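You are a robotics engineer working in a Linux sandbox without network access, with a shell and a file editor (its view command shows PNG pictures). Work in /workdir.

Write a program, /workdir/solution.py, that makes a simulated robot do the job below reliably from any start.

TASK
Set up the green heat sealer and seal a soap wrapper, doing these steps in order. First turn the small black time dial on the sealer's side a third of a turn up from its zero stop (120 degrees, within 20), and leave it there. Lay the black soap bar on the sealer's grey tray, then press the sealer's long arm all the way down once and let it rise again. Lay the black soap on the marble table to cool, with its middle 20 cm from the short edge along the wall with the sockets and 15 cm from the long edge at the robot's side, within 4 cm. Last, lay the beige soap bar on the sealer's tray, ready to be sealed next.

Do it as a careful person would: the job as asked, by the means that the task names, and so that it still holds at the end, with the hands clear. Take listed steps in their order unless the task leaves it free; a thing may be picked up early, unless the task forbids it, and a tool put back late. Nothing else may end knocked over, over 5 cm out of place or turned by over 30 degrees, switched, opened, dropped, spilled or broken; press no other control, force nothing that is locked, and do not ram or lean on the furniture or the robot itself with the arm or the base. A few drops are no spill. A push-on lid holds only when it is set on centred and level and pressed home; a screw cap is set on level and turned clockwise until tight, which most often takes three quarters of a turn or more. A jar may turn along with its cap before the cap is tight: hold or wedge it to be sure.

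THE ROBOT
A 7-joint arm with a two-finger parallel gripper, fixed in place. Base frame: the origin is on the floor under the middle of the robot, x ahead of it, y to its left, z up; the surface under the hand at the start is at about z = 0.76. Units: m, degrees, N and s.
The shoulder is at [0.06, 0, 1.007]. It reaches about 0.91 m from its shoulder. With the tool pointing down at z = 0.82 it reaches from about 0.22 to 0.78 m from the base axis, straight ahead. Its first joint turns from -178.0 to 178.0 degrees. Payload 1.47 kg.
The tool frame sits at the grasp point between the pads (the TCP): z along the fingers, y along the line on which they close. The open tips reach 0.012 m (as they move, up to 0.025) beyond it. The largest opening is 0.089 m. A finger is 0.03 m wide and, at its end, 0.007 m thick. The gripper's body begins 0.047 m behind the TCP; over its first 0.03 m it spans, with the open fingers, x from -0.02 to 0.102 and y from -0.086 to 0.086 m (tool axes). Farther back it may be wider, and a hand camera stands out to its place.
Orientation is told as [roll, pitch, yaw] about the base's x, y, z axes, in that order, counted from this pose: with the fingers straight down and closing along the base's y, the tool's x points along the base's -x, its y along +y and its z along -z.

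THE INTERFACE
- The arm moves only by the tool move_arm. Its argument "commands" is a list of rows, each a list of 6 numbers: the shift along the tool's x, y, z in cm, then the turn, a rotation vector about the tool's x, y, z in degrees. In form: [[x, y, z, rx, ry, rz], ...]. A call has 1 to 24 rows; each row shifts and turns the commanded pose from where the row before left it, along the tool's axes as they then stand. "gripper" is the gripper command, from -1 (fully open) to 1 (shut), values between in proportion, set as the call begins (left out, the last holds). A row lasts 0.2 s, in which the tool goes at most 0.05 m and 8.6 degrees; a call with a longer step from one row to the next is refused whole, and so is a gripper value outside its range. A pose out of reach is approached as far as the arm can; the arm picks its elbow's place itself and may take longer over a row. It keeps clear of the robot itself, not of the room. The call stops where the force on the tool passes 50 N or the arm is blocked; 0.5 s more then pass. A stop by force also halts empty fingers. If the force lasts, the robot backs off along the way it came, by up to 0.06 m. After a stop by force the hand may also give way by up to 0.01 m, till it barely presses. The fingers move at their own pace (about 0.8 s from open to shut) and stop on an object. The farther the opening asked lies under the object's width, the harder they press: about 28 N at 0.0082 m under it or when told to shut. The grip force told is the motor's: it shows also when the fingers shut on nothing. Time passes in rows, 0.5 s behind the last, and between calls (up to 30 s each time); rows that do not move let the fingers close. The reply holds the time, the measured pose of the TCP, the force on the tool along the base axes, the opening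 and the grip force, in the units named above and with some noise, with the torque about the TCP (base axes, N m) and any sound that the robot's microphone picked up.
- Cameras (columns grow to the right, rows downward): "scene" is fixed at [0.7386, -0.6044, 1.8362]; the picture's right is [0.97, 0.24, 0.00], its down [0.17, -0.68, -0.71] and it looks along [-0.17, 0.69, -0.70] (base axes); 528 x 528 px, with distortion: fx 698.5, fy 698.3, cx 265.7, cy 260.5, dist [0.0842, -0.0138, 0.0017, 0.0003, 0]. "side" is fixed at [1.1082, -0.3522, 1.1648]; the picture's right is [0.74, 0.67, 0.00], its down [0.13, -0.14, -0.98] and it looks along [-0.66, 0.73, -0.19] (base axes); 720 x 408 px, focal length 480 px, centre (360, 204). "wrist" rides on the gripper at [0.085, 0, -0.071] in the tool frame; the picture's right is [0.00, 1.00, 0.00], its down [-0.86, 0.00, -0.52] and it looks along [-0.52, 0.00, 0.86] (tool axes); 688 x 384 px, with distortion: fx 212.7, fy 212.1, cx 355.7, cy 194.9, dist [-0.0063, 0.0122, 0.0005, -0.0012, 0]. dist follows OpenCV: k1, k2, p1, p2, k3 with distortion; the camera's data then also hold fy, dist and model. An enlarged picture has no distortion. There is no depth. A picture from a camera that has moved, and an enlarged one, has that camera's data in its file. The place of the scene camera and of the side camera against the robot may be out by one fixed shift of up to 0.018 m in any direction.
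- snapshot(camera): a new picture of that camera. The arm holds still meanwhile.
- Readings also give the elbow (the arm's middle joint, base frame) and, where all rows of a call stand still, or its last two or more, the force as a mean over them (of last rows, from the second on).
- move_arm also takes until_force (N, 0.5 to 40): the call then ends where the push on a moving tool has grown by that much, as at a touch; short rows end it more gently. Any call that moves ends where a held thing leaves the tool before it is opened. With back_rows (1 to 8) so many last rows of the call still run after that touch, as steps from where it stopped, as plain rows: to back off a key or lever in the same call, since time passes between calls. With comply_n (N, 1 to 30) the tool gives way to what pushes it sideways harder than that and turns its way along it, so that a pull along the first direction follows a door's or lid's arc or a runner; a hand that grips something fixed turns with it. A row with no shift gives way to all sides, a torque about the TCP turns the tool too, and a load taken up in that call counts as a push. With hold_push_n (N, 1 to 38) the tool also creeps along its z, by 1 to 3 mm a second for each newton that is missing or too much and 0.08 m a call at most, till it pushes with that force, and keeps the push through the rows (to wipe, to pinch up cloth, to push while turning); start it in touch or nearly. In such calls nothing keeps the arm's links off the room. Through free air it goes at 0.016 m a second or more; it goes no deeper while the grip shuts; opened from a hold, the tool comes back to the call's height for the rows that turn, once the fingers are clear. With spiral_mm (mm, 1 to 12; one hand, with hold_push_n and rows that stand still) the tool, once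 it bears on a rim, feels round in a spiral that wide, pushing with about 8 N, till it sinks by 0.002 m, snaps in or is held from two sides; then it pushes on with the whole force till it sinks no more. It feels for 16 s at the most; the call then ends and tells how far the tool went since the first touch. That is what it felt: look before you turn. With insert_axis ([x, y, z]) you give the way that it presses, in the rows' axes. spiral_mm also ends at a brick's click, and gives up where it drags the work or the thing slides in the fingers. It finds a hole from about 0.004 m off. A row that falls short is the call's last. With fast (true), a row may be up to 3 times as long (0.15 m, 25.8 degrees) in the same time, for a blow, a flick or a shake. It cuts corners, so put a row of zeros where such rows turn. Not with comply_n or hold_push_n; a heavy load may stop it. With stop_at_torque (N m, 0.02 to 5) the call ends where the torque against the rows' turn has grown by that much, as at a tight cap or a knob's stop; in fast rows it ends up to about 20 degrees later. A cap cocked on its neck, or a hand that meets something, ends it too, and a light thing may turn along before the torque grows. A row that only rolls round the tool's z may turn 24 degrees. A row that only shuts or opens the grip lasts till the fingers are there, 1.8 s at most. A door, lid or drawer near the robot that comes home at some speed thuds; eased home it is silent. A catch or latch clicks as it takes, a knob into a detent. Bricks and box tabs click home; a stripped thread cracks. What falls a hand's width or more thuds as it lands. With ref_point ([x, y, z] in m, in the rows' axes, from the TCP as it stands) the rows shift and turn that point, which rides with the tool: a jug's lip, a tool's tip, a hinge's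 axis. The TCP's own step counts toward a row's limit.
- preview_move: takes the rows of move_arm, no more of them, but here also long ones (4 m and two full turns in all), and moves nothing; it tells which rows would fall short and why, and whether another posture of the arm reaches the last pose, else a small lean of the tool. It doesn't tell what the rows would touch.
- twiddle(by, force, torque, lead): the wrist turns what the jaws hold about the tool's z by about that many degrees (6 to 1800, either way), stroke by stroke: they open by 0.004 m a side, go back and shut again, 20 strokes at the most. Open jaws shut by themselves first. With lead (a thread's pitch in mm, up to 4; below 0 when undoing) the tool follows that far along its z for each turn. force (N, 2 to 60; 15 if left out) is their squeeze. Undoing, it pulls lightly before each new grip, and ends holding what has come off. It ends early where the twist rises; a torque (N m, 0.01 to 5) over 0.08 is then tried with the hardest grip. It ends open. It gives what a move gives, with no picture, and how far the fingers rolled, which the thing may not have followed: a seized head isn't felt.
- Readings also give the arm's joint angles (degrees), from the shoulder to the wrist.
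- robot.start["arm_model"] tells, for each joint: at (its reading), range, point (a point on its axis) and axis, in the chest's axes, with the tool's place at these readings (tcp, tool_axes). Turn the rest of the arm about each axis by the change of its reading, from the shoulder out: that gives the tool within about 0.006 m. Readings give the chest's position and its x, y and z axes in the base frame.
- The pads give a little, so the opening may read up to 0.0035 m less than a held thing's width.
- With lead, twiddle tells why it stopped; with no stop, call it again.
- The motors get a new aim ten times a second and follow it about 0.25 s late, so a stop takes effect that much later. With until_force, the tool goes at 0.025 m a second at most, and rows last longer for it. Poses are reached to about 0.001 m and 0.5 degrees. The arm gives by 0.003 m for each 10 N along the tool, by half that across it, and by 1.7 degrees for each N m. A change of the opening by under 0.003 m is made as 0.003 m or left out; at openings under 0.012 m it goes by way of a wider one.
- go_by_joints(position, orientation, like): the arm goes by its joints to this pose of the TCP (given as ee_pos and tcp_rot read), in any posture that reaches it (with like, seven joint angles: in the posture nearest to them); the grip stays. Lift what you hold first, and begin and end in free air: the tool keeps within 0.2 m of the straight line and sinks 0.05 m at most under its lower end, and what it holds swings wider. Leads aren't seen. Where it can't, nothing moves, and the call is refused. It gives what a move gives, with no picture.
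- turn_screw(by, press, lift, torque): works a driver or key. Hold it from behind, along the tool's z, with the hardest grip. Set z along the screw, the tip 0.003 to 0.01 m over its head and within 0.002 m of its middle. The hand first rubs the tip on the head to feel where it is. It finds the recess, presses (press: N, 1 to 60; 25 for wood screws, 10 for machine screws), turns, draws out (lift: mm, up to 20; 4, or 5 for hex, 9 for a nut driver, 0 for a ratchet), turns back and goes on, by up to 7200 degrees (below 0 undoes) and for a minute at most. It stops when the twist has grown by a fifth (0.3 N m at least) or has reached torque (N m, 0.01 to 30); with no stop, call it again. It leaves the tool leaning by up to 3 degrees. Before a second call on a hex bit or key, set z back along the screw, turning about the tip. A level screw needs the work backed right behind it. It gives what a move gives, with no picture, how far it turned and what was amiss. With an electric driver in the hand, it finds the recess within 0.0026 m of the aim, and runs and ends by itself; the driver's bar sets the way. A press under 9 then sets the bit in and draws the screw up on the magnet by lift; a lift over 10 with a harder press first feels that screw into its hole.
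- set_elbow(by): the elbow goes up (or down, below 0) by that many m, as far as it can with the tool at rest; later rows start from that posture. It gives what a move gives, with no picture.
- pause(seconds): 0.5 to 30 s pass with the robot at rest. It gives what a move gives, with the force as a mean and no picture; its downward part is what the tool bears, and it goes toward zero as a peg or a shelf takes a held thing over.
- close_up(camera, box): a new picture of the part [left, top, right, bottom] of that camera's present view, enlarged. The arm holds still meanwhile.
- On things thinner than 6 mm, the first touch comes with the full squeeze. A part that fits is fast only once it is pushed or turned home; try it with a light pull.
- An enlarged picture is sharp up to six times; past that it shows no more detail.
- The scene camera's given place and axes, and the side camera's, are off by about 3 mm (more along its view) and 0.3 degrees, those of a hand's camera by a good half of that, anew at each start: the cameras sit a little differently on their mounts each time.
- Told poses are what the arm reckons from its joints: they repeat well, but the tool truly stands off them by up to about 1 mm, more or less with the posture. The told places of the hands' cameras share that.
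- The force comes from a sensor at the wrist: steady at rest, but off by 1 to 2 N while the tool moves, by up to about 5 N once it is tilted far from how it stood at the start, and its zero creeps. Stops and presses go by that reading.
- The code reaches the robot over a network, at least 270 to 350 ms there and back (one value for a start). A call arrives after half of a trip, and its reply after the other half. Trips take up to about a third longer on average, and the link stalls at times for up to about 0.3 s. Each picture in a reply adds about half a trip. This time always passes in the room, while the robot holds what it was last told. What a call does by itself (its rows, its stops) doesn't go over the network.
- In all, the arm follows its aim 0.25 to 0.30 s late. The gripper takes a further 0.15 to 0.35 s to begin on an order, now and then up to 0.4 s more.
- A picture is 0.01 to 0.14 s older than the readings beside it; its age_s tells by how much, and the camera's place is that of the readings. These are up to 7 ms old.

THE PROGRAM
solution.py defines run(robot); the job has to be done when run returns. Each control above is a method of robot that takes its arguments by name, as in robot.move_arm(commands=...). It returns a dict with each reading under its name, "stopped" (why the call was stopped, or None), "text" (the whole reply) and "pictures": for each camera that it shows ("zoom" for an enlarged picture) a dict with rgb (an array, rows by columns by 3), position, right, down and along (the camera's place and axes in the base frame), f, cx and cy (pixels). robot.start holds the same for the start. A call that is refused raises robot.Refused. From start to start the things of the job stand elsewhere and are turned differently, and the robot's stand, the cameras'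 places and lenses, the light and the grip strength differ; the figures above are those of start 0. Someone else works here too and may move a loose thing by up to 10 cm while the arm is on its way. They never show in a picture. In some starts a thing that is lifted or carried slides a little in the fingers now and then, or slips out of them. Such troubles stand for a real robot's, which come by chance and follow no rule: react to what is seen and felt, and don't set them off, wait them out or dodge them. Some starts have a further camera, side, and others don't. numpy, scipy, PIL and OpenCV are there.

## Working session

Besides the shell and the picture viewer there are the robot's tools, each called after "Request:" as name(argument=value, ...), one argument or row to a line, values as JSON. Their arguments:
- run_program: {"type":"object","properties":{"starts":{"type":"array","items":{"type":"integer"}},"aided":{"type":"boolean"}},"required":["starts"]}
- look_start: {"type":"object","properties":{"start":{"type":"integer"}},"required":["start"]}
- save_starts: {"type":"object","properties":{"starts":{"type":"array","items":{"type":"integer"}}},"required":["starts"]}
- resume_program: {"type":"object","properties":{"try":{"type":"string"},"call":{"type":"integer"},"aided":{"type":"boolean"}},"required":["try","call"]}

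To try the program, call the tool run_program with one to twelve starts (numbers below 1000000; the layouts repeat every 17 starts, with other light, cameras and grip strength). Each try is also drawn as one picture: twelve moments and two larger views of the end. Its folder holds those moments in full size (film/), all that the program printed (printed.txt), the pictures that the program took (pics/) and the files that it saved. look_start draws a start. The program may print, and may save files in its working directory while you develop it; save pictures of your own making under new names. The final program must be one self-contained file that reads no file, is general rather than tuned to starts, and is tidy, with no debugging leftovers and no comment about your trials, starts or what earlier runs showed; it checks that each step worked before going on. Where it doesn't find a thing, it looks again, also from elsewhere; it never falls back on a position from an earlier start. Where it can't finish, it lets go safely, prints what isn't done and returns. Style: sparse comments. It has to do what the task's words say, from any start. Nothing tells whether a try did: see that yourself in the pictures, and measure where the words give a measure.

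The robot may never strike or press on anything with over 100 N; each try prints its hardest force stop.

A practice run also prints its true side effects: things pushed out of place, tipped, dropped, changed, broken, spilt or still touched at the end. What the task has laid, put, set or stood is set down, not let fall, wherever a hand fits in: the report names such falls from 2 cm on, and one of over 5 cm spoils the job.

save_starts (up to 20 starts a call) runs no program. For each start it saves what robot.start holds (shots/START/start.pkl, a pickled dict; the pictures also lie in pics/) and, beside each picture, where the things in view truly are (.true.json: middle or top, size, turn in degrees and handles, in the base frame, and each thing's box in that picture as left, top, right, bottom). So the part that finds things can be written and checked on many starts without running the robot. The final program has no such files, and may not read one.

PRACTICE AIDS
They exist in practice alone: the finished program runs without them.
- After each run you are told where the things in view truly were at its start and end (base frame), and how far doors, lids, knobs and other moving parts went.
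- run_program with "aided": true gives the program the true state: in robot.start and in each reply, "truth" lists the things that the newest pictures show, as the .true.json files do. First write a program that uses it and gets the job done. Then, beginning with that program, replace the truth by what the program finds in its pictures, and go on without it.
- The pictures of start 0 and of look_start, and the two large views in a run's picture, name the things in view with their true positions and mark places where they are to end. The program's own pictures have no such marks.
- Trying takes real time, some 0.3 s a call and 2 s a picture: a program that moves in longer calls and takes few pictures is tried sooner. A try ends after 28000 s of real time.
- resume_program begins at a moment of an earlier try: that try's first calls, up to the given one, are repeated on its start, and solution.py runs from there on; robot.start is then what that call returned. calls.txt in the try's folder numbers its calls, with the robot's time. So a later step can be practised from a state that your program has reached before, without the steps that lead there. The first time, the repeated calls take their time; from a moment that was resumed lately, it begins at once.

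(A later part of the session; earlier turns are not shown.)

View /workdir/dev/m1.png

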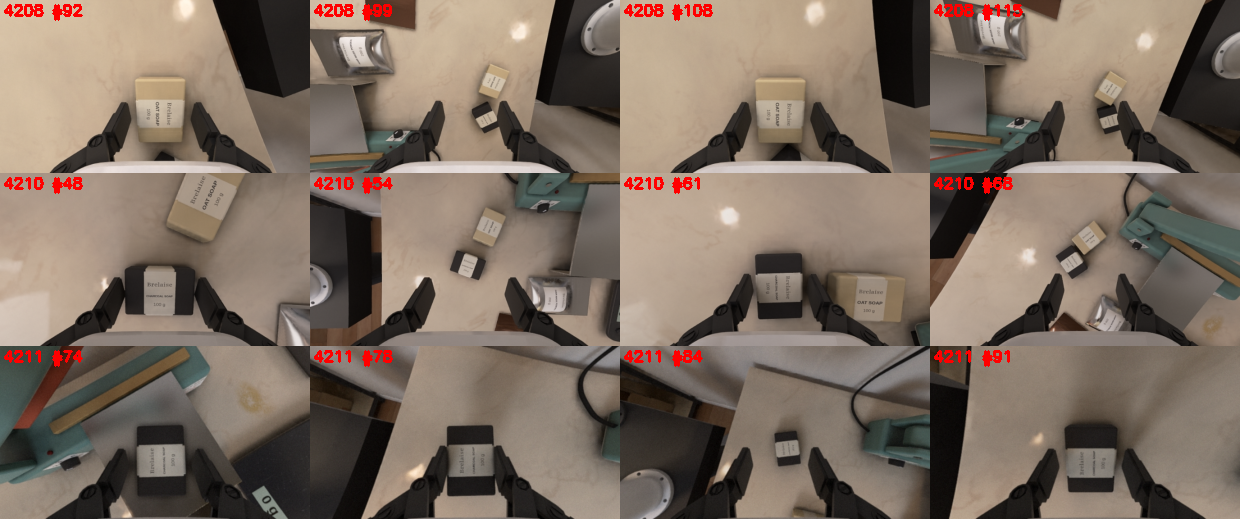

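Request:
run_program(
  starts=[5317,5318,5319,5320,5321,5322,5323,5324,5325,5326,5327,5328],
)

```text
start 5317: the program ran to its end; ended at 271 s after 123 calls; force stops 0; side effects: none; picture: runs/024_start5317/film.png
truly, at the start (base frame, m): sealer time dial middle [0.62, 0.342, 0.79], turned to 0.0 degrees (shut 0.0, open 240.0); soap bar middle [0.552, 0.15, 0.772], turned -177.0 degrees; sealer tray top [0.755, 0.321, 0.818], turned 0.0 degrees; sealer arm middle [0.743, 0.39, 0.912], turned to 22.0 degrees (shut 22.0, open 0.0); soap bar middle [0.455, 0.355, 0.772], turned -98.0 degrees
truly, at the end (base frame, m): sealer time dial middle [0.62, 0.342, 0.79], turned to 119.6 degrees (shut 0.0, open 240.0); soap bar middle [0.37, 0.297, 0.772], turned -29.0 degrees; sealer tray top [0.755, 0.321, 0.818], turned 0.0 degrees; sealer arm middle [0.743, 0.39, 0.912], turned to 22.0 degrees (shut 22.0, open 0.0); marble table top [0.8, -0.465, 0.76], turned -90.0 degrees; soap bar middle [0.752, 0.284, 0.83], turned -150.0 degrees; heat sealer plug middle [0.515, 0.508, 0.93], turned 0.0 degrees; zip pouch middle [0.715, 0.125, 0.776], turned -86.0 degrees; heat sealer middle [0.725, 0.312, 0.81], turned 0.0 degrees; heat sealer cord middle [0.523, 0.472, 0.804]
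truly, parts that move: sealer time dial turns from 0 (shut) to 240 (open) degrees: 0 at the start, 0 to 119.6 on the way, 119.6 at the end; sealer arm turns from 22 (shut) to 0 (open) degrees: 22 at the start, -0 to 22 on the way, 22 at the end; parcel scale tare button slides from 0 (shut) to 2 (open) mm: -0 at the start, -0 to -0 on the way, -0 at the end; printer power key slides from 0 (shut) to 2 (open) mm: -0 at the start, -0 to -0 on the way, -0 at the end; printer lid turns from 0 (shut) to 100 (open) degrees: -0 at the start, -0 to -0 on the way, -0 at the end
Done: the dial is set, the black soap is sealed and cooling, the beige soap is on the tray.

start 5318: the program ran to its end; ended at 231 s after 108 calls; force stops 0; side effects: none; picture: runs/024_start5318/film.png
truly, at the start (base frame, m): sealer time dial middle [0.62, 0.342, 0.79], turned to 0.0 degrees (shut 0.0, open 240.0); soap bar middle [0.483, 0.036, 0.772], turned -97.0 degrees; sealer tray top [0.755, 0.321, 0.818], turned 0.0 degrees; sealer arm middle [0.743, 0.39, 0.912], turned to 22.0 degrees (shut 22.0, open 0.0); soap bar middle [0.551, 0.135, 0.772], turned -21.0 degrees
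truly, at the end (base frame, m): sealer time dial middle [0.62, 0.342, 0.79], turned to 119.5 degrees (shut 0.0, open 240.0); soap bar middle [0.369, 0.297, 0.772], turned -60.0 degrees; sealer tray top [0.755, 0.321, 0.818], turned 0.0 degrees; sealer arm middle [0.743, 0.39, 0.912], turned to 22.0 degrees (shut 22.0, open 0.0); marble table top [0.8, -0.465, 0.76], turned -90.0 degrees; soap bar middle [0.75, 0.284, 0.83], turned 30.0 degrees; heat sealer plug middle [0.515, 0.508, 0.93], turned 0.0 degrees; zip pouch middle [0.715, 0.125, 0.776], turned -86.0 degrees; heat sealer middle [0.725, 0.312, 0.81], turned 0.0 degrees; heat sealer cord middle [0.523, 0.472, 0.804]
truly, parts that move: sealer time dial turns from 0 (shut) to 240 (open) degrees: 0 at the start, 0 to 119.5 on the way, 119.5 at the end; sealer arm turns from 22 (shut) to 0 (open) degrees: 22 at the start, -0 to 22 on the way, 22 at the end; parcel scale tare button slides from 0 (shut) to 2 (open) mm: -0 at the start, -0 to -0 on the way, -0 at the end; printer power key slides from 0 (shut) to 2 (open) mm: -0 at the start, -0 to -0 on the way, -0 at the end; printer lid turns from 0 (shut) to 100 (open) degrees: -0 at the start, -0 to -0 on the way, -0 at the end
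Done: the dial is set, the black soap is sealed and cooling, the beige soap is on the tray.

start 5319: the program ran to its end; ended at 233 s after 107 calls; force stops 0; side effects: none; picture: runs/024_start5319/film.png
truly, at the start (base frame, m): sealer time dial middle [0.62, 0.292, 0.79], turned to 0.0 degrees (shut 0.0, open 240.0); soap bar middle [0.429, -0.101, 0.772], turned 90.0 degrees; sealer tray top [0.755, 0.271, 0.818], turned 0.0 degrees; sealer arm middle [0.743, 0.34, 0.912], turned to 22.0 degrees (shut 22.0, open 0.0); marble table top [0.8, -0.515, 0.76], turned -90.0 degrees; soap bar middle [0.463, 0.144, 0.772], turned -81.0 degrees; zip pouch middle [0.6, -0.08, 0.776], turned -8.0 degrees
truly, at the end (base frame, m): sealer time dial middle [0.62, 0.292, 0.79], turned to 120.4 degrees (shut 0.0, open 240.0); soap bar middle [0.365, 0.252, 0.772], turned -60.0 degrees; sealer tray top [0.755, 0.271, 0.818], turned 0.0 degrees; sealer arm middle [0.743, 0.34, 0.912], turned to 22.0 degrees (shut 22.0, open 0.0); marble table top [0.8, -0.515, 0.76], turned -90.0 degrees; soap bar middle [0.752, 0.232, 0.83], turned -150.0 degrees; heat sealer plug middle [0.515, 0.458, 0.93], turned 0.0 degrees; zip pouch middle [0.715, 0.075, 0.776], turned -86.0 degrees; heat sealer middle [0.725, 0.262, 0.81], turned 0.0 degrees; heat sealer cord middle [0.523, 0.422, 0.804]
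truly, parts that move: sealer time dial turns from 0 (shut) to 240 (open) degrees: 0 at the start, 0 to 120.4 on the way, 120.4 at the end; sealer arm turns from 22 (shut) to 0 (open) degrees: 22 at the start, -0 to 22 on the way, 22 at the end; parcel scale tare button slides from 0 (shut) to 2 (open) mm: -0 at the start, -0 to -0 on the way, -0 at the end; printer power key slides from 0 (shut) to 2 (open) mm: -0 at the start, -0 to -0 on the way, -0 at the end; printer lid turns from 0 (shut) to 100 (open) degrees: -0 at the start, -0 to -0 on the way, -0 at the end
Done: the dial is set, the black soap is sealed and cooling, the beige soap is on the tray.

start 5320: the program ran to its end; ended at 226 s after 106 calls; force stops 0; side effects: none; picture: runs/024_start5320/film.png
truly, at the start (base frame, m): sealer time dial middle [0.62, 0.292, 0.79], turned to 0.0 degrees (shut 0.0, open 240.0); soap bar middle [0.405, 0.222, 0.772], turned -63.0 degrees; sealer tray top [0.755, 0.271, 0.818], turned 0.0 degrees; sealer arm middle [0.743, 0.34, 0.912], turned to 22.0 degrees (shut 22.0, open 0.0); marble table top [0.8, -0.515, 0.76], turned -90.0 degrees; soap bar middle [0.334, 0.039, 0.772], turned 77.0 degrees
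truly, at the end (base frame, m): sealer time dial middle [0.62, 0.292, 0.79], turned to 119.7 degrees (shut 0.0, open 240.0); soap bar middle [0.365, 0.253, 0.772], turned -60.0 degrees; sealer tray top [0.755, 0.271, 0.818], turned 0.0 degrees; sealer arm middle [0.743, 0.34, 0.912], turned to 22.0 degrees (shut 22.0, open 0.0); marble table top [0.8, -0.515, 0.76], turned -90.0 degrees; soap bar middle [0.755, 0.233, 0.83], turned 30.0 degrees; heat sealer plug middle [0.515, 0.458, 0.93], turned 0.0 degrees; zip pouch middle [0.715, 0.075, 0.776], turned -86.0 degrees; heat sealer middle [0.725, 0.262, 0.81], turned 0.0 degrees; heat sealer cord middle [0.523, 0.422, 0.804]
truly, parts that move: sealer time dial turns from 0 (shut) to 240 (open) degrees: 0 at the start, 0 to 119.7 on the way, 119.7 at the end; sealer arm turns from 22 (shut) to 0 (open) degrees: 22 at the start, -0 to 22 on the way, 22 at the end; parcel scale tare button slides from 0 (shut) to 2 (open) mm: -0 at the start, -0 to -0 on the way, -0 at the end; printer lid turns from 0 (shut) to 100 (open) degrees: -0 at the start, -0 to -0 on the way, -0 at the end
Done: the dial is set, the black soap is sealed and cooling, the beige soap is on the tray.

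start 5321: the program ran to its end; ended at 249 s after 116 calls; force stops 0; side effects: none; picture: runs/024_start5321/film.png
truly, at the start (base frame, m): sealer time dial middle [0.62, 0.292, 0.79], turned to 0.0 degrees (shut 0.0, open 240.0); soap bar middle [0.475, 0.087, 0.772], turned 175.0 degrees; sealer tray top [0.755, 0.271, 0.818], turned 0.0 degrees; sealer arm middle [0.743, 0.34, 0.912], turned to 22.0 degrees (shut 22.0, open 0.0); marble table top [0.8, -0.515, 0.76], turned -90.0 degrees; soap bar middle [0.466, 0.238, 0.772], turned 113.0 degrees
truly, at the end (base frame, m): sealer time dial middle [0.62, 0.292, 0.79], turned to 121.4 degrees (shut 0.0, open 240.0); soap bar middle [0.365, 0.245, 0.772], turned 15.0 degrees; sealer tray top [0.755, 0.271, 0.818], turned 0.0 degrees; sealer arm middle [0.743, 0.34, 0.912], turned to 22.0 degrees (shut 22.0, open 0.0); marble table top [0.8, -0.515, 0.76], turned -90.0 degrees; soap bar middle [0.747, 0.23, 0.83], turned 30.0 degrees; heat sealer plug middle [0.515, 0.458, 0.93], turned 0.0 degrees; zip pouch middle [0.715, 0.075, 0.776], turned -86.0 degrees; heat sealer middle [0.725, 0.262, 0.81], turned 0.0 degrees; heat sealer cord middle [0.523, 0.422, 0.804]
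truly, parts that move: sealer time dial turns from 0 (shut) to 240 (open) degrees: 0 at the start, 0 to 121.4 on the way, 121.4 at the end; sealer arm turns from 22 (shut) to 0 (open) degrees: 22 at the start, -0 to 22 on the way, 22 at the end; parcel scale tare button slides from 0 (shut) to 2 (open) mm: -0 at the start, -0 to -0 on the way, -0 at the end; printer lid turns from 0 (shut) to 100 (open) degrees: -0 at the start, -0 to -0 on the way, -0 at the end
Done: the dial is set, the black soap is sealed and cooling, the beige soap is on the tray.

start 5322: the program ran to its end; ended at 196 s after 95 calls; force stops 0; side effects: none; picture: runs/024_start5322/film.png
truly, at the start (base frame, m): sealer time dial middle [0.62, 0.292, 0.79], turned to 0.0 degrees (shut 0.0, open 240.0); soap bar middle [0.554, 0.074, 0.772], turned -6.0 degrees; sealer tray top [0.755, 0.271, 0.818], turned 0.0 degrees; sealer arm middle [0.743, 0.34, 0.912], turned to 22.0 degrees (shut 22.0, open 0.0); marble table top [0.8, -0.515, 0.76], turned -90.0 degrees; soap bar middle [0.495, 0.24, 0.772], turned -35.0 degrees; heat sealer plug middle [0.515, 0.458, 0.93], turned 0.0 degrees
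truly, at the end (base frame, m): sealer time dial middle [0.62, 0.292, 0.79], turned to 120.5 degrees (shut 0.0, open 240.0); soap bar middle [0.629, 0.245, 0.788], turned 53.0 degrees; sealer tray top [0.755, 0.271, 0.818], turned 0.0 degrees; sealer arm middle [0.743, 0.34, 0.912], turned to 22.0 degrees (shut 22.0, open 0.0); soap bar middle [0.495, 0.24, 0.772], turned -35.0 degrees; zip pouch middle [0.6, -0.08, 0.776], turned -8.0 degrees; zip pouch middle [0.595, -0.3, 0.776], turned 6.0 degrees
truly, parts that move: sealer time dial turns from 0 (shut) to 240 (open) degrees: 0 at the start, 0 to 120.5 on the way, 120.5 at the end; sealer arm turns from 22 (shut) to 0 (open) degrees: 22 at the start, -0 to 22 on the way, 22 at the end; parcel scale tare button slides from 0 (shut) to 2 (open) mm: -0 at the start, -0 to -0 on the way, -0 at the end; printer power key slides from 0 (shut) to 2 (open) mm: -0 at the start, -0 to -0 on the way, -0 at the end; printer lid turns from 0 (shut) to 100 (open) degrees: -0 at the start, -0 to -0 on the way, -0 at the end
Stopped: the black soap can't be found. Not done: lay the black soap out to cool; lay the beige soap on the tray; check that both soaps are in place.

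start 5323: the program ran to its end; ended at 238 s after 110 calls; force stops 0; side effects: none; picture: runs/024_start5323/film.png
truly, at the start (base frame, m): sealer time dial middle [0.62, 0.292, 0.79], turned to 0.0 degrees (shut 0.0, open 240.0); soap bar middle [0.317, -0.046, 0.772], turned -158.0 degrees; sealer tray top [0.755, 0.271, 0.818], turned 0.0 degrees; sealer arm middle [0.743, 0.34, 0.912], turned to 22.0 degrees (shut 22.0, open 0.0); marble table top [0.8, -0.515, 0.76], turned -90.0 degrees; soap bar middle [0.426, 0.38, 0.772], turned -138.0 degrees
truly, at the end (base frame, m): sealer time dial middle [0.62, 0.292, 0.79], turned to 116.3 degrees (shut 0.0, open 240.0); soap bar middle [0.363, 0.246, 0.772], turned 120.0 degrees; sealer tray top [0.755, 0.271, 0.818], turned 0.0 degrees; sealer arm middle [0.743, 0.34, 0.912], turned to 22.0 degrees (shut 22.0, open 0.0); marble table top [0.8, -0.515, 0.76], turned -90.0 degrees; soap bar middle [0.748, 0.236, 0.83], turned -150.0 degrees; heat sealer plug middle [0.515, 0.458, 0.93], turned 0.0 degrees; zip pouch middle [0.715, 0.075, 0.776], turned -86.0 degrees; heat sealer middle [0.725, 0.262, 0.81], turned 0.0 degrees; heat sealer cord middle [0.523, 0.422, 0.804]
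truly, parts that move: sealer time dial turns from 0 (shut) to 240 (open) degrees: 0 at the start, 0 to 116.3 on the way, 116.3 at the end; sealer arm turns from 22 (shut) to 0 (open) degrees: 22 at the start, -0 to 22 on the way, 22 at the end; parcel scale tare button slides from 0 (shut) to 2 (open) mm: -0 at the start, -0 to -0 on the way, -0 at the end; printer power key slides from 0 (shut) to 2 (open) mm: -0 at the start, -0 to -0 on the way, -0 at the end; printer lid turns from 0 (shut) to 100 (open) degrees: -0 at the start, -0 to -0 on the way, -0 at the end
Done: the dial is set, the black soap is sealed and cooling, the beige soap is on the tray.

start 5324: the program ran to its end; ended at 231 s after 109 calls; force stops 0; side effects: none; picture: runs/024_start5324/film.png
truly, at the start (base frame, m): sealer time dial middle [0.62, 0.292, 0.79], turned to 0.0 degrees (shut 0.0, open 240.0); soap bar middle [0.387, -0.116, 0.772], turned 103.0 degrees; sealer tray top [0.755, 0.271, 0.818], turned 0.0 degrees; sealer arm middle [0.743, 0.34, 0.912], turned to 22.0 degrees (shut 22.0, open 0.0); marble table top [0.8, -0.515, 0.76], turned -90.0 degrees; soap bar middle [0.468, 0.353, 0.772], turned 113.0 degrees
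truly, at the end (base frame, m): sealer time dial middle [0.62, 0.292, 0.79], turned to 119.1 degrees (shut 0.0, open 240.0); soap bar middle [0.365, 0.247, 0.772], turned 121.0 degrees; sealer tray top [0.755, 0.271, 0.818], turned 0.0 degrees; sealer arm middle [0.743, 0.34, 0.912], turned to 22.0 degrees (shut 22.0, open 0.0); marble table top [0.8, -0.515, 0.76], turned -90.0 degrees; soap bar middle [0.754, 0.234, 0.83], turned 30.0 degrees; heat sealer plug middle [0.515, 0.458, 0.93], turned 0.0 degrees; zip pouch middle [0.715, 0.075, 0.776], turned -86.0 degrees; heat sealer middle [0.725, 0.262, 0.81], turned 0.0 degrees; heat sealer cord middle [0.523, 0.422, 0.804]
truly, parts that move: sealer time dial turns from 0 (shut) to 240 (open) degrees: 0 at the start, 0 to 119.1 on the way, 119.1 at the end; sealer arm turns from 22 (shut) to 0 (open) degrees: 22 at the start, -0 to 22 on the way, 22 at the end; parcel scale tare button slides from 0 (shut) to 2 (open) mm: -0 at the start, -0 to -0 on the way, -0 at the end; printer power key slides from 0 (shut) to 2 (open) mm: -0 at the start, -0 to -0 on the way, -0 at the end; printer lid turns from 0 (shut) to 100 (open) degrees: -0 at the start, -0 to -0 on the way, -0 at the end
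Done: the dial is set, the black soap is sealed and cooling, the beige soap is on the tray.

start 5325: the program ran to its end; ended at 256 s after 119 calls; force stops 0; side effects: none; picture: runs/024_start5325/film.png
truly, at the start (base frame, m): sealer time dial middle [0.62, 0.292, 0.79], turned to 0.0 degrees (shut 0.0, open 240.0); soap bar middle [0.411, 0.121, 0.772], turned 109.0 degrees; sealer tray top [0.755, 0.271, 0.818], turned 0.0 degrees; sealer arm middle [0.743, 0.34, 0.912], turned to 22.0 degrees (shut 22.0, open 0.0); marble table top [0.8, -0.515, 0.76], turned -90.0 degrees; soap bar middle [0.327, 0.107, 0.772], turned -87.0 degrees
truly, at the end (base frame, m): sealer time dial middle [0.62, 0.292, 0.79], turned to 120.2 degrees (shut 0.0, open 240.0); soap bar middle [0.365, 0.25, 0.772], turned -60.0 degrees; sealer tray top [0.755, 0.271, 0.818], turned 0.0 degrees; sealer arm middle [0.743, 0.34, 0.912], turned to 22.0 degrees (shut 22.0, open 0.0); marble table top [0.8, -0.515, 0.76], turned -90.0 degrees; soap bar middle [0.75, 0.232, 0.83], turned -150.0 degrees; heat sealer plug middle [0.515, 0.458, 0.93], turned 0.0 degrees; zip pouch middle [0.715, 0.075, 0.776], turned -86.0 degrees; heat sealer middle [0.725, 0.262, 0.81], turned 0.0 degrees; heat sealer cord middle [0.523, 0.422, 0.804]
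truly, parts that move: sealer time dial turns from 0 (shut) to 240 (open) degrees: 0 at the start, 0 to 120.2 on the way, 120.2 at the end; sealer arm turns from 22 (shut) to 0 (open) degrees: 22 at the start, -0 to 22 on the way, 22 at the end; parcel scale tare button slides from 0 (shut) to 2 (open) mm: -0 at the start, -0 to -0 on the way, -0 at the end; printer power key slides from 0 (shut) to 2 (open) mm: -0 at the start, -0 to -0 on the way, -0 at the end; printer lid turns from 0 (shut) to 100 (open) degrees: -0 at the start, -0 to -0 on the way, -0 at the end
Done: the dial is set, the black soap is sealed and cooling, the beige soap is on the tray.

start 5326: the program ran to its end; ended at 213 s after 105 calls; force stops 0; side effects: none; picture: runs/024_start5326/film.png
truly, at the start (base frame, m): sealer time dial middle [0.62, 0.292, 0.79], turned to 0.0 degrees (shut 0.0, open 240.0); soap bar middle [0.385, -0.092, 0.772], turned 1.0 degrees; sealer tray top [0.755, 0.271, 0.818], turned 0.0 degrees; sealer arm middle [0.743, 0.34, 0.912], turned to 22.0 degrees (shut 22.0, open 0.0); marble table top [0.8, -0.515, 0.76], turned -90.0 degrees; soap bar middle [0.48, 0.018, 0.772], turned -177.0 degrees
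truly, at the end (base frame, m): sealer time dial middle [0.62, 0.292, 0.79], turned to 122.0 degrees (shut 0.0, open 240.0); soap bar middle [0.368, 0.245, 0.772], turned 120.0 degrees; sealer tray top [0.755, 0.271, 0.818], turned 0.0 degrees; sealer arm middle [0.743, 0.34, 0.912], turned to 22.0 degrees (shut 22.0, open 0.0); marble table top [0.8, -0.515, 0.76], turned -90.0 degrees; soap bar middle [0.74, 0.23, 0.83], turned -151.0 degrees; heat sealer plug middle [0.515, 0.458, 0.93], turned 0.0 degrees; zip pouch middle [0.715, 0.075, 0.776], turned -86.0 degrees; heat sealer middle [0.725, 0.262, 0.81], turned 0.0 degrees; heat sealer cord middle [0.523, 0.422, 0.804]
truly, parts that move: sealer time dial turns from 0 (shut) to 240 (open) degrees: 0 at the start, 0 to 122 on the way, 122 at the end; sealer arm turns from 22 (shut) to 0 (open) degrees: 22 at the start, -0 to 22 on the way, 22 at the end; parcel scale tare button slides from 0 (shut) to 2 (open) mm: -0 at the start, -0 to -0 on the way, -0 at the end; printer lid turns from 0 (shut) to 100 (open) degrees: -0 at the start, -0 to -0 on the way, -0 at the end
Done: the dial is set, the black soap is sealed and cooling, the beige soap is on the tray.

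start 5327: the program ran to its end; ended at 227 s after 109 calls; force stops 0; side effects: none; picture: runs/024_start5327/film.png
truly, at the start (base frame, m): sealer time dial middle [0.62, 0.293, 0.79], turned to 0.0 degrees (shut 0.0, open 240.0); soap bar middle [0.388, 0.21, 0.772], turned -88.0 degrees; sealer tray top [0.755, 0.271, 0.818], turned 0.0 degrees; sealer arm middle [0.743, 0.34, 0.912], turned to 22.0 degrees (shut 22.0, open 0.0); marble table top [0.8, -0.515, 0.76], turned -90.0 degrees; soap bar middle [0.488, -0.014, 0.772], turned -85.0 degrees
truly, at the end (base frame, m): sealer time dial middle [0.62, 0.293, 0.79], turned to 120.2 degrees (shut 0.0, open 240.0); soap bar middle [0.371, 0.247, 0.772], turned -60.0 degrees; sealer tray top [0.755, 0.271, 0.818], turned 0.0 degrees; sealer arm middle [0.743, 0.34, 0.912], turned to 22.0 degrees (shut 22.0, open 0.0); marble table top [0.8, -0.515, 0.76], turned -90.0 degrees; soap bar middle [0.751, 0.232, 0.83], turned 30.0 degrees; heat sealer plug middle [0.515, 0.458, 0.93], turned 0.0 degrees; zip pouch middle [0.715, 0.075, 0.776], turned -86.0 degrees; heat sealer middle [0.725, 0.262, 0.81], turned 0.0 degrees; heat sealer cord middle [0.523, 0.422, 0.804]
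truly, parts that move: sealer time dial turns from 0 (shut) to 240 (open) degrees: 0 at the start, 0 to 120.2 on the way, 120.2 at the end; sealer arm turns from 22 (shut) to 0 (open) degrees: 22 at the start, -0 to 22 on the way, 22 at the end; parcel scale tare button slides from 0 (shut) to 2 (open) mm: -0 at the start, -0 to -0 on the way, -0 at the end
Done: the dial is set, the black soap is sealed and cooling, the beige soap is on the tray.

start 5328: the program ran to its end; ended at 217 s after 106 calls; force stops 0; side effects: none; picture: runs/024_start5328/film.png
truly, at the start (base frame, m): sealer time dial middle [0.67, 0.242, 0.79], turned to 0.0 degrees (shut 0.0, open 240.0); soap bar middle [0.416, 0.084, 0.772], turned 137.0 degrees; sealer tray top [0.805, 0.221, 0.818], turned 0.0 degrees; sealer arm middle [0.793, 0.29, 0.912], turned to 22.0 degrees (shut 22.0, open 0.0); soap bar middle [0.54, 0.178, 0.772], turned -129.0 degrees
truly, at the end (base frame, m): sealer time dial middle [0.67, 0.242, 0.79], turned to 119.9 degrees (shut 0.0, open 240.0); soap bar middle [0.423, 0.198, 0.772], turned 106.0 degrees; sealer tray top [0.805, 0.221, 0.818], turned 0.0 degrees; sealer arm middle [0.793, 0.29, 0.912], turned to 22.0 degrees (shut 22.0, open 0.0); marble table top [0.85, -0.565, 0.76], turned -90.0 degrees; soap bar middle [0.793, 0.185, 0.83], turned -150.0 degrees; heat sealer plug middle [0.565, 0.408, 0.93], turned 0.0 degrees; zip pouch middle [0.765, 0.025, 0.776], turned -86.0 degrees; heat sealer middle [0.775, 0.212, 0.81], turned 0.0 degrees; heat sealer cord middle [0.573, 0.372, 0.804]
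truly, parts that move: sealer time dial turns from 0 (shut) to 240 (open) degrees: 0 at the start, 0 to 119.9 on the way, 119.9 at the end; sealer arm turns from 22 (shut) to 0 (open) degrees: 22 at the start, -0 to 22 on the way, 22 at the end; parcel scale tare button slides from 0 (shut) to 2 (open) mm: -0 at the start, -0 to -0 on the way, -0 at the end; printer power key slides from 0 (shut) to 2 (open) mm: -0 at the start, -0 to -0 on the way, -0 at the end; printer lid turns from 0 (shut) to 100 (open) degrees: -0 at the start, -0 to -0 on the way, -0 at the end
Done: the dial is set, the black soap is sealed and cooling, the beige soap is on the tray.
```

```bash
cd /workdir && md5sum solution.py dev/final_candidate_2.py && python dev/clean_brief.py 024 && wc -l src/*.py && ls runs/024_start5322 && cat runs/024_start5322/printed.txt
```

```text
42fbed1ead0e2701ccf3ba320636af31  solution.py
42fbed1ead0e2701ccf3ba320636af31  dev/final_candidate_2.py
5317 zooms 3 grip(0.55,0.15) grip(0.55,0.15) SET(0.75,0.28,0.88) grip(0.75,0.28) SET(0.37,0.30,0.82) grip(0.45,0.35) SET(0.75,0.28,0.88)
5318 zooms 3 grip(0.48,0.03) SET(0.75,0.28,0.88) grip(0.75,0.28) SET(0.37,0.29,0.82) grip(0.55,0.14) SET(0.75,0.28,0.88)
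5319 zooms 3 grip(0.43,-0.10) SET(0.75,0.23,0.88) grip(0.75,0.23) SET(0.37,0.25,0.82) grip(0.46,0.14) SET(0.75,0.23,0.88)
5320 zooms 3 grip(0.40,0.22) SET(0.75,0.23,0.88) grip(0.75,0.23) SET(0.37,0.25,0.82) grip(0.33,0.04) SET(0.75,0.23,0.88)
5321 zooms 3 grip(0.42,0.13) SET(0.74,0.23,0.88) grip(0.74,0.23) SET(0.37,0.24,0.82) grip(0.47,0.23) SET(0.75,0.23,0.88)
5322 zooms 3 grip(0.54,0.08) SET(0.74,0.23,0.88) grip(0.75,0.24)
5323 zooms 3 grip(0.32,-0.04) SET(0.75,0.23,0.88) grip(0.75,0.23) SET(0.37,0.24,0.82) grip(0.42,0.37) SET(0.74,0.23,0.88)
5324 zooms 3 grip(0.39,-0.12) SET(0.75,0.23,0.88) grip(0.75,0.23) SET(0.37,0.25,0.82) grip(0.47,0.35) SET(0.75,0.23,0.88)
5325 zooms 3 grip(0.45,0.07) SET(0.75,0.23,0.88) grip(0.75,0.23) SET(0.37,0.25,0.82) grip(0.33,0.10) SET(0.75,0.23,0.88)
5326 zooms 3 grip(0.39,-0.09) SET(0.74,0.23,0.88) grip(0.74,0.23) SET(0.37,0.24,0.82) grip(0.48,0.02) SET(0.74,0.23,0.88)
5327 zooms 3 grip(0.39,0.21) SET(0.75,0.23,0.88) grip(0.75,0.23) SET(0.37,0.25,0.82) grip(0.49,-0.01) SET(0.75,0.23,0.88)
5328 zooms 3 grip(0.42,0.08) SET(0.80,0.19,0.88) grip(0.80,0.19) SET(0.43,0.20,0.82) grip(0.54,0.17) SET(0.79,0.18,0.88)
  161 src/a_geometry.py
  379 src/b_vision.py
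  116 src/c_arm.py
  224 src/d_plan.py
  401 src/e_job.py
 1281 total
calls.txt
film
film.png
pics
printed.txt
solution.py
Stopped: the black soap can't be found. Not done: lay the black soap out to cool; lay the beige soap on the tray; check that both soaps are in place.
```

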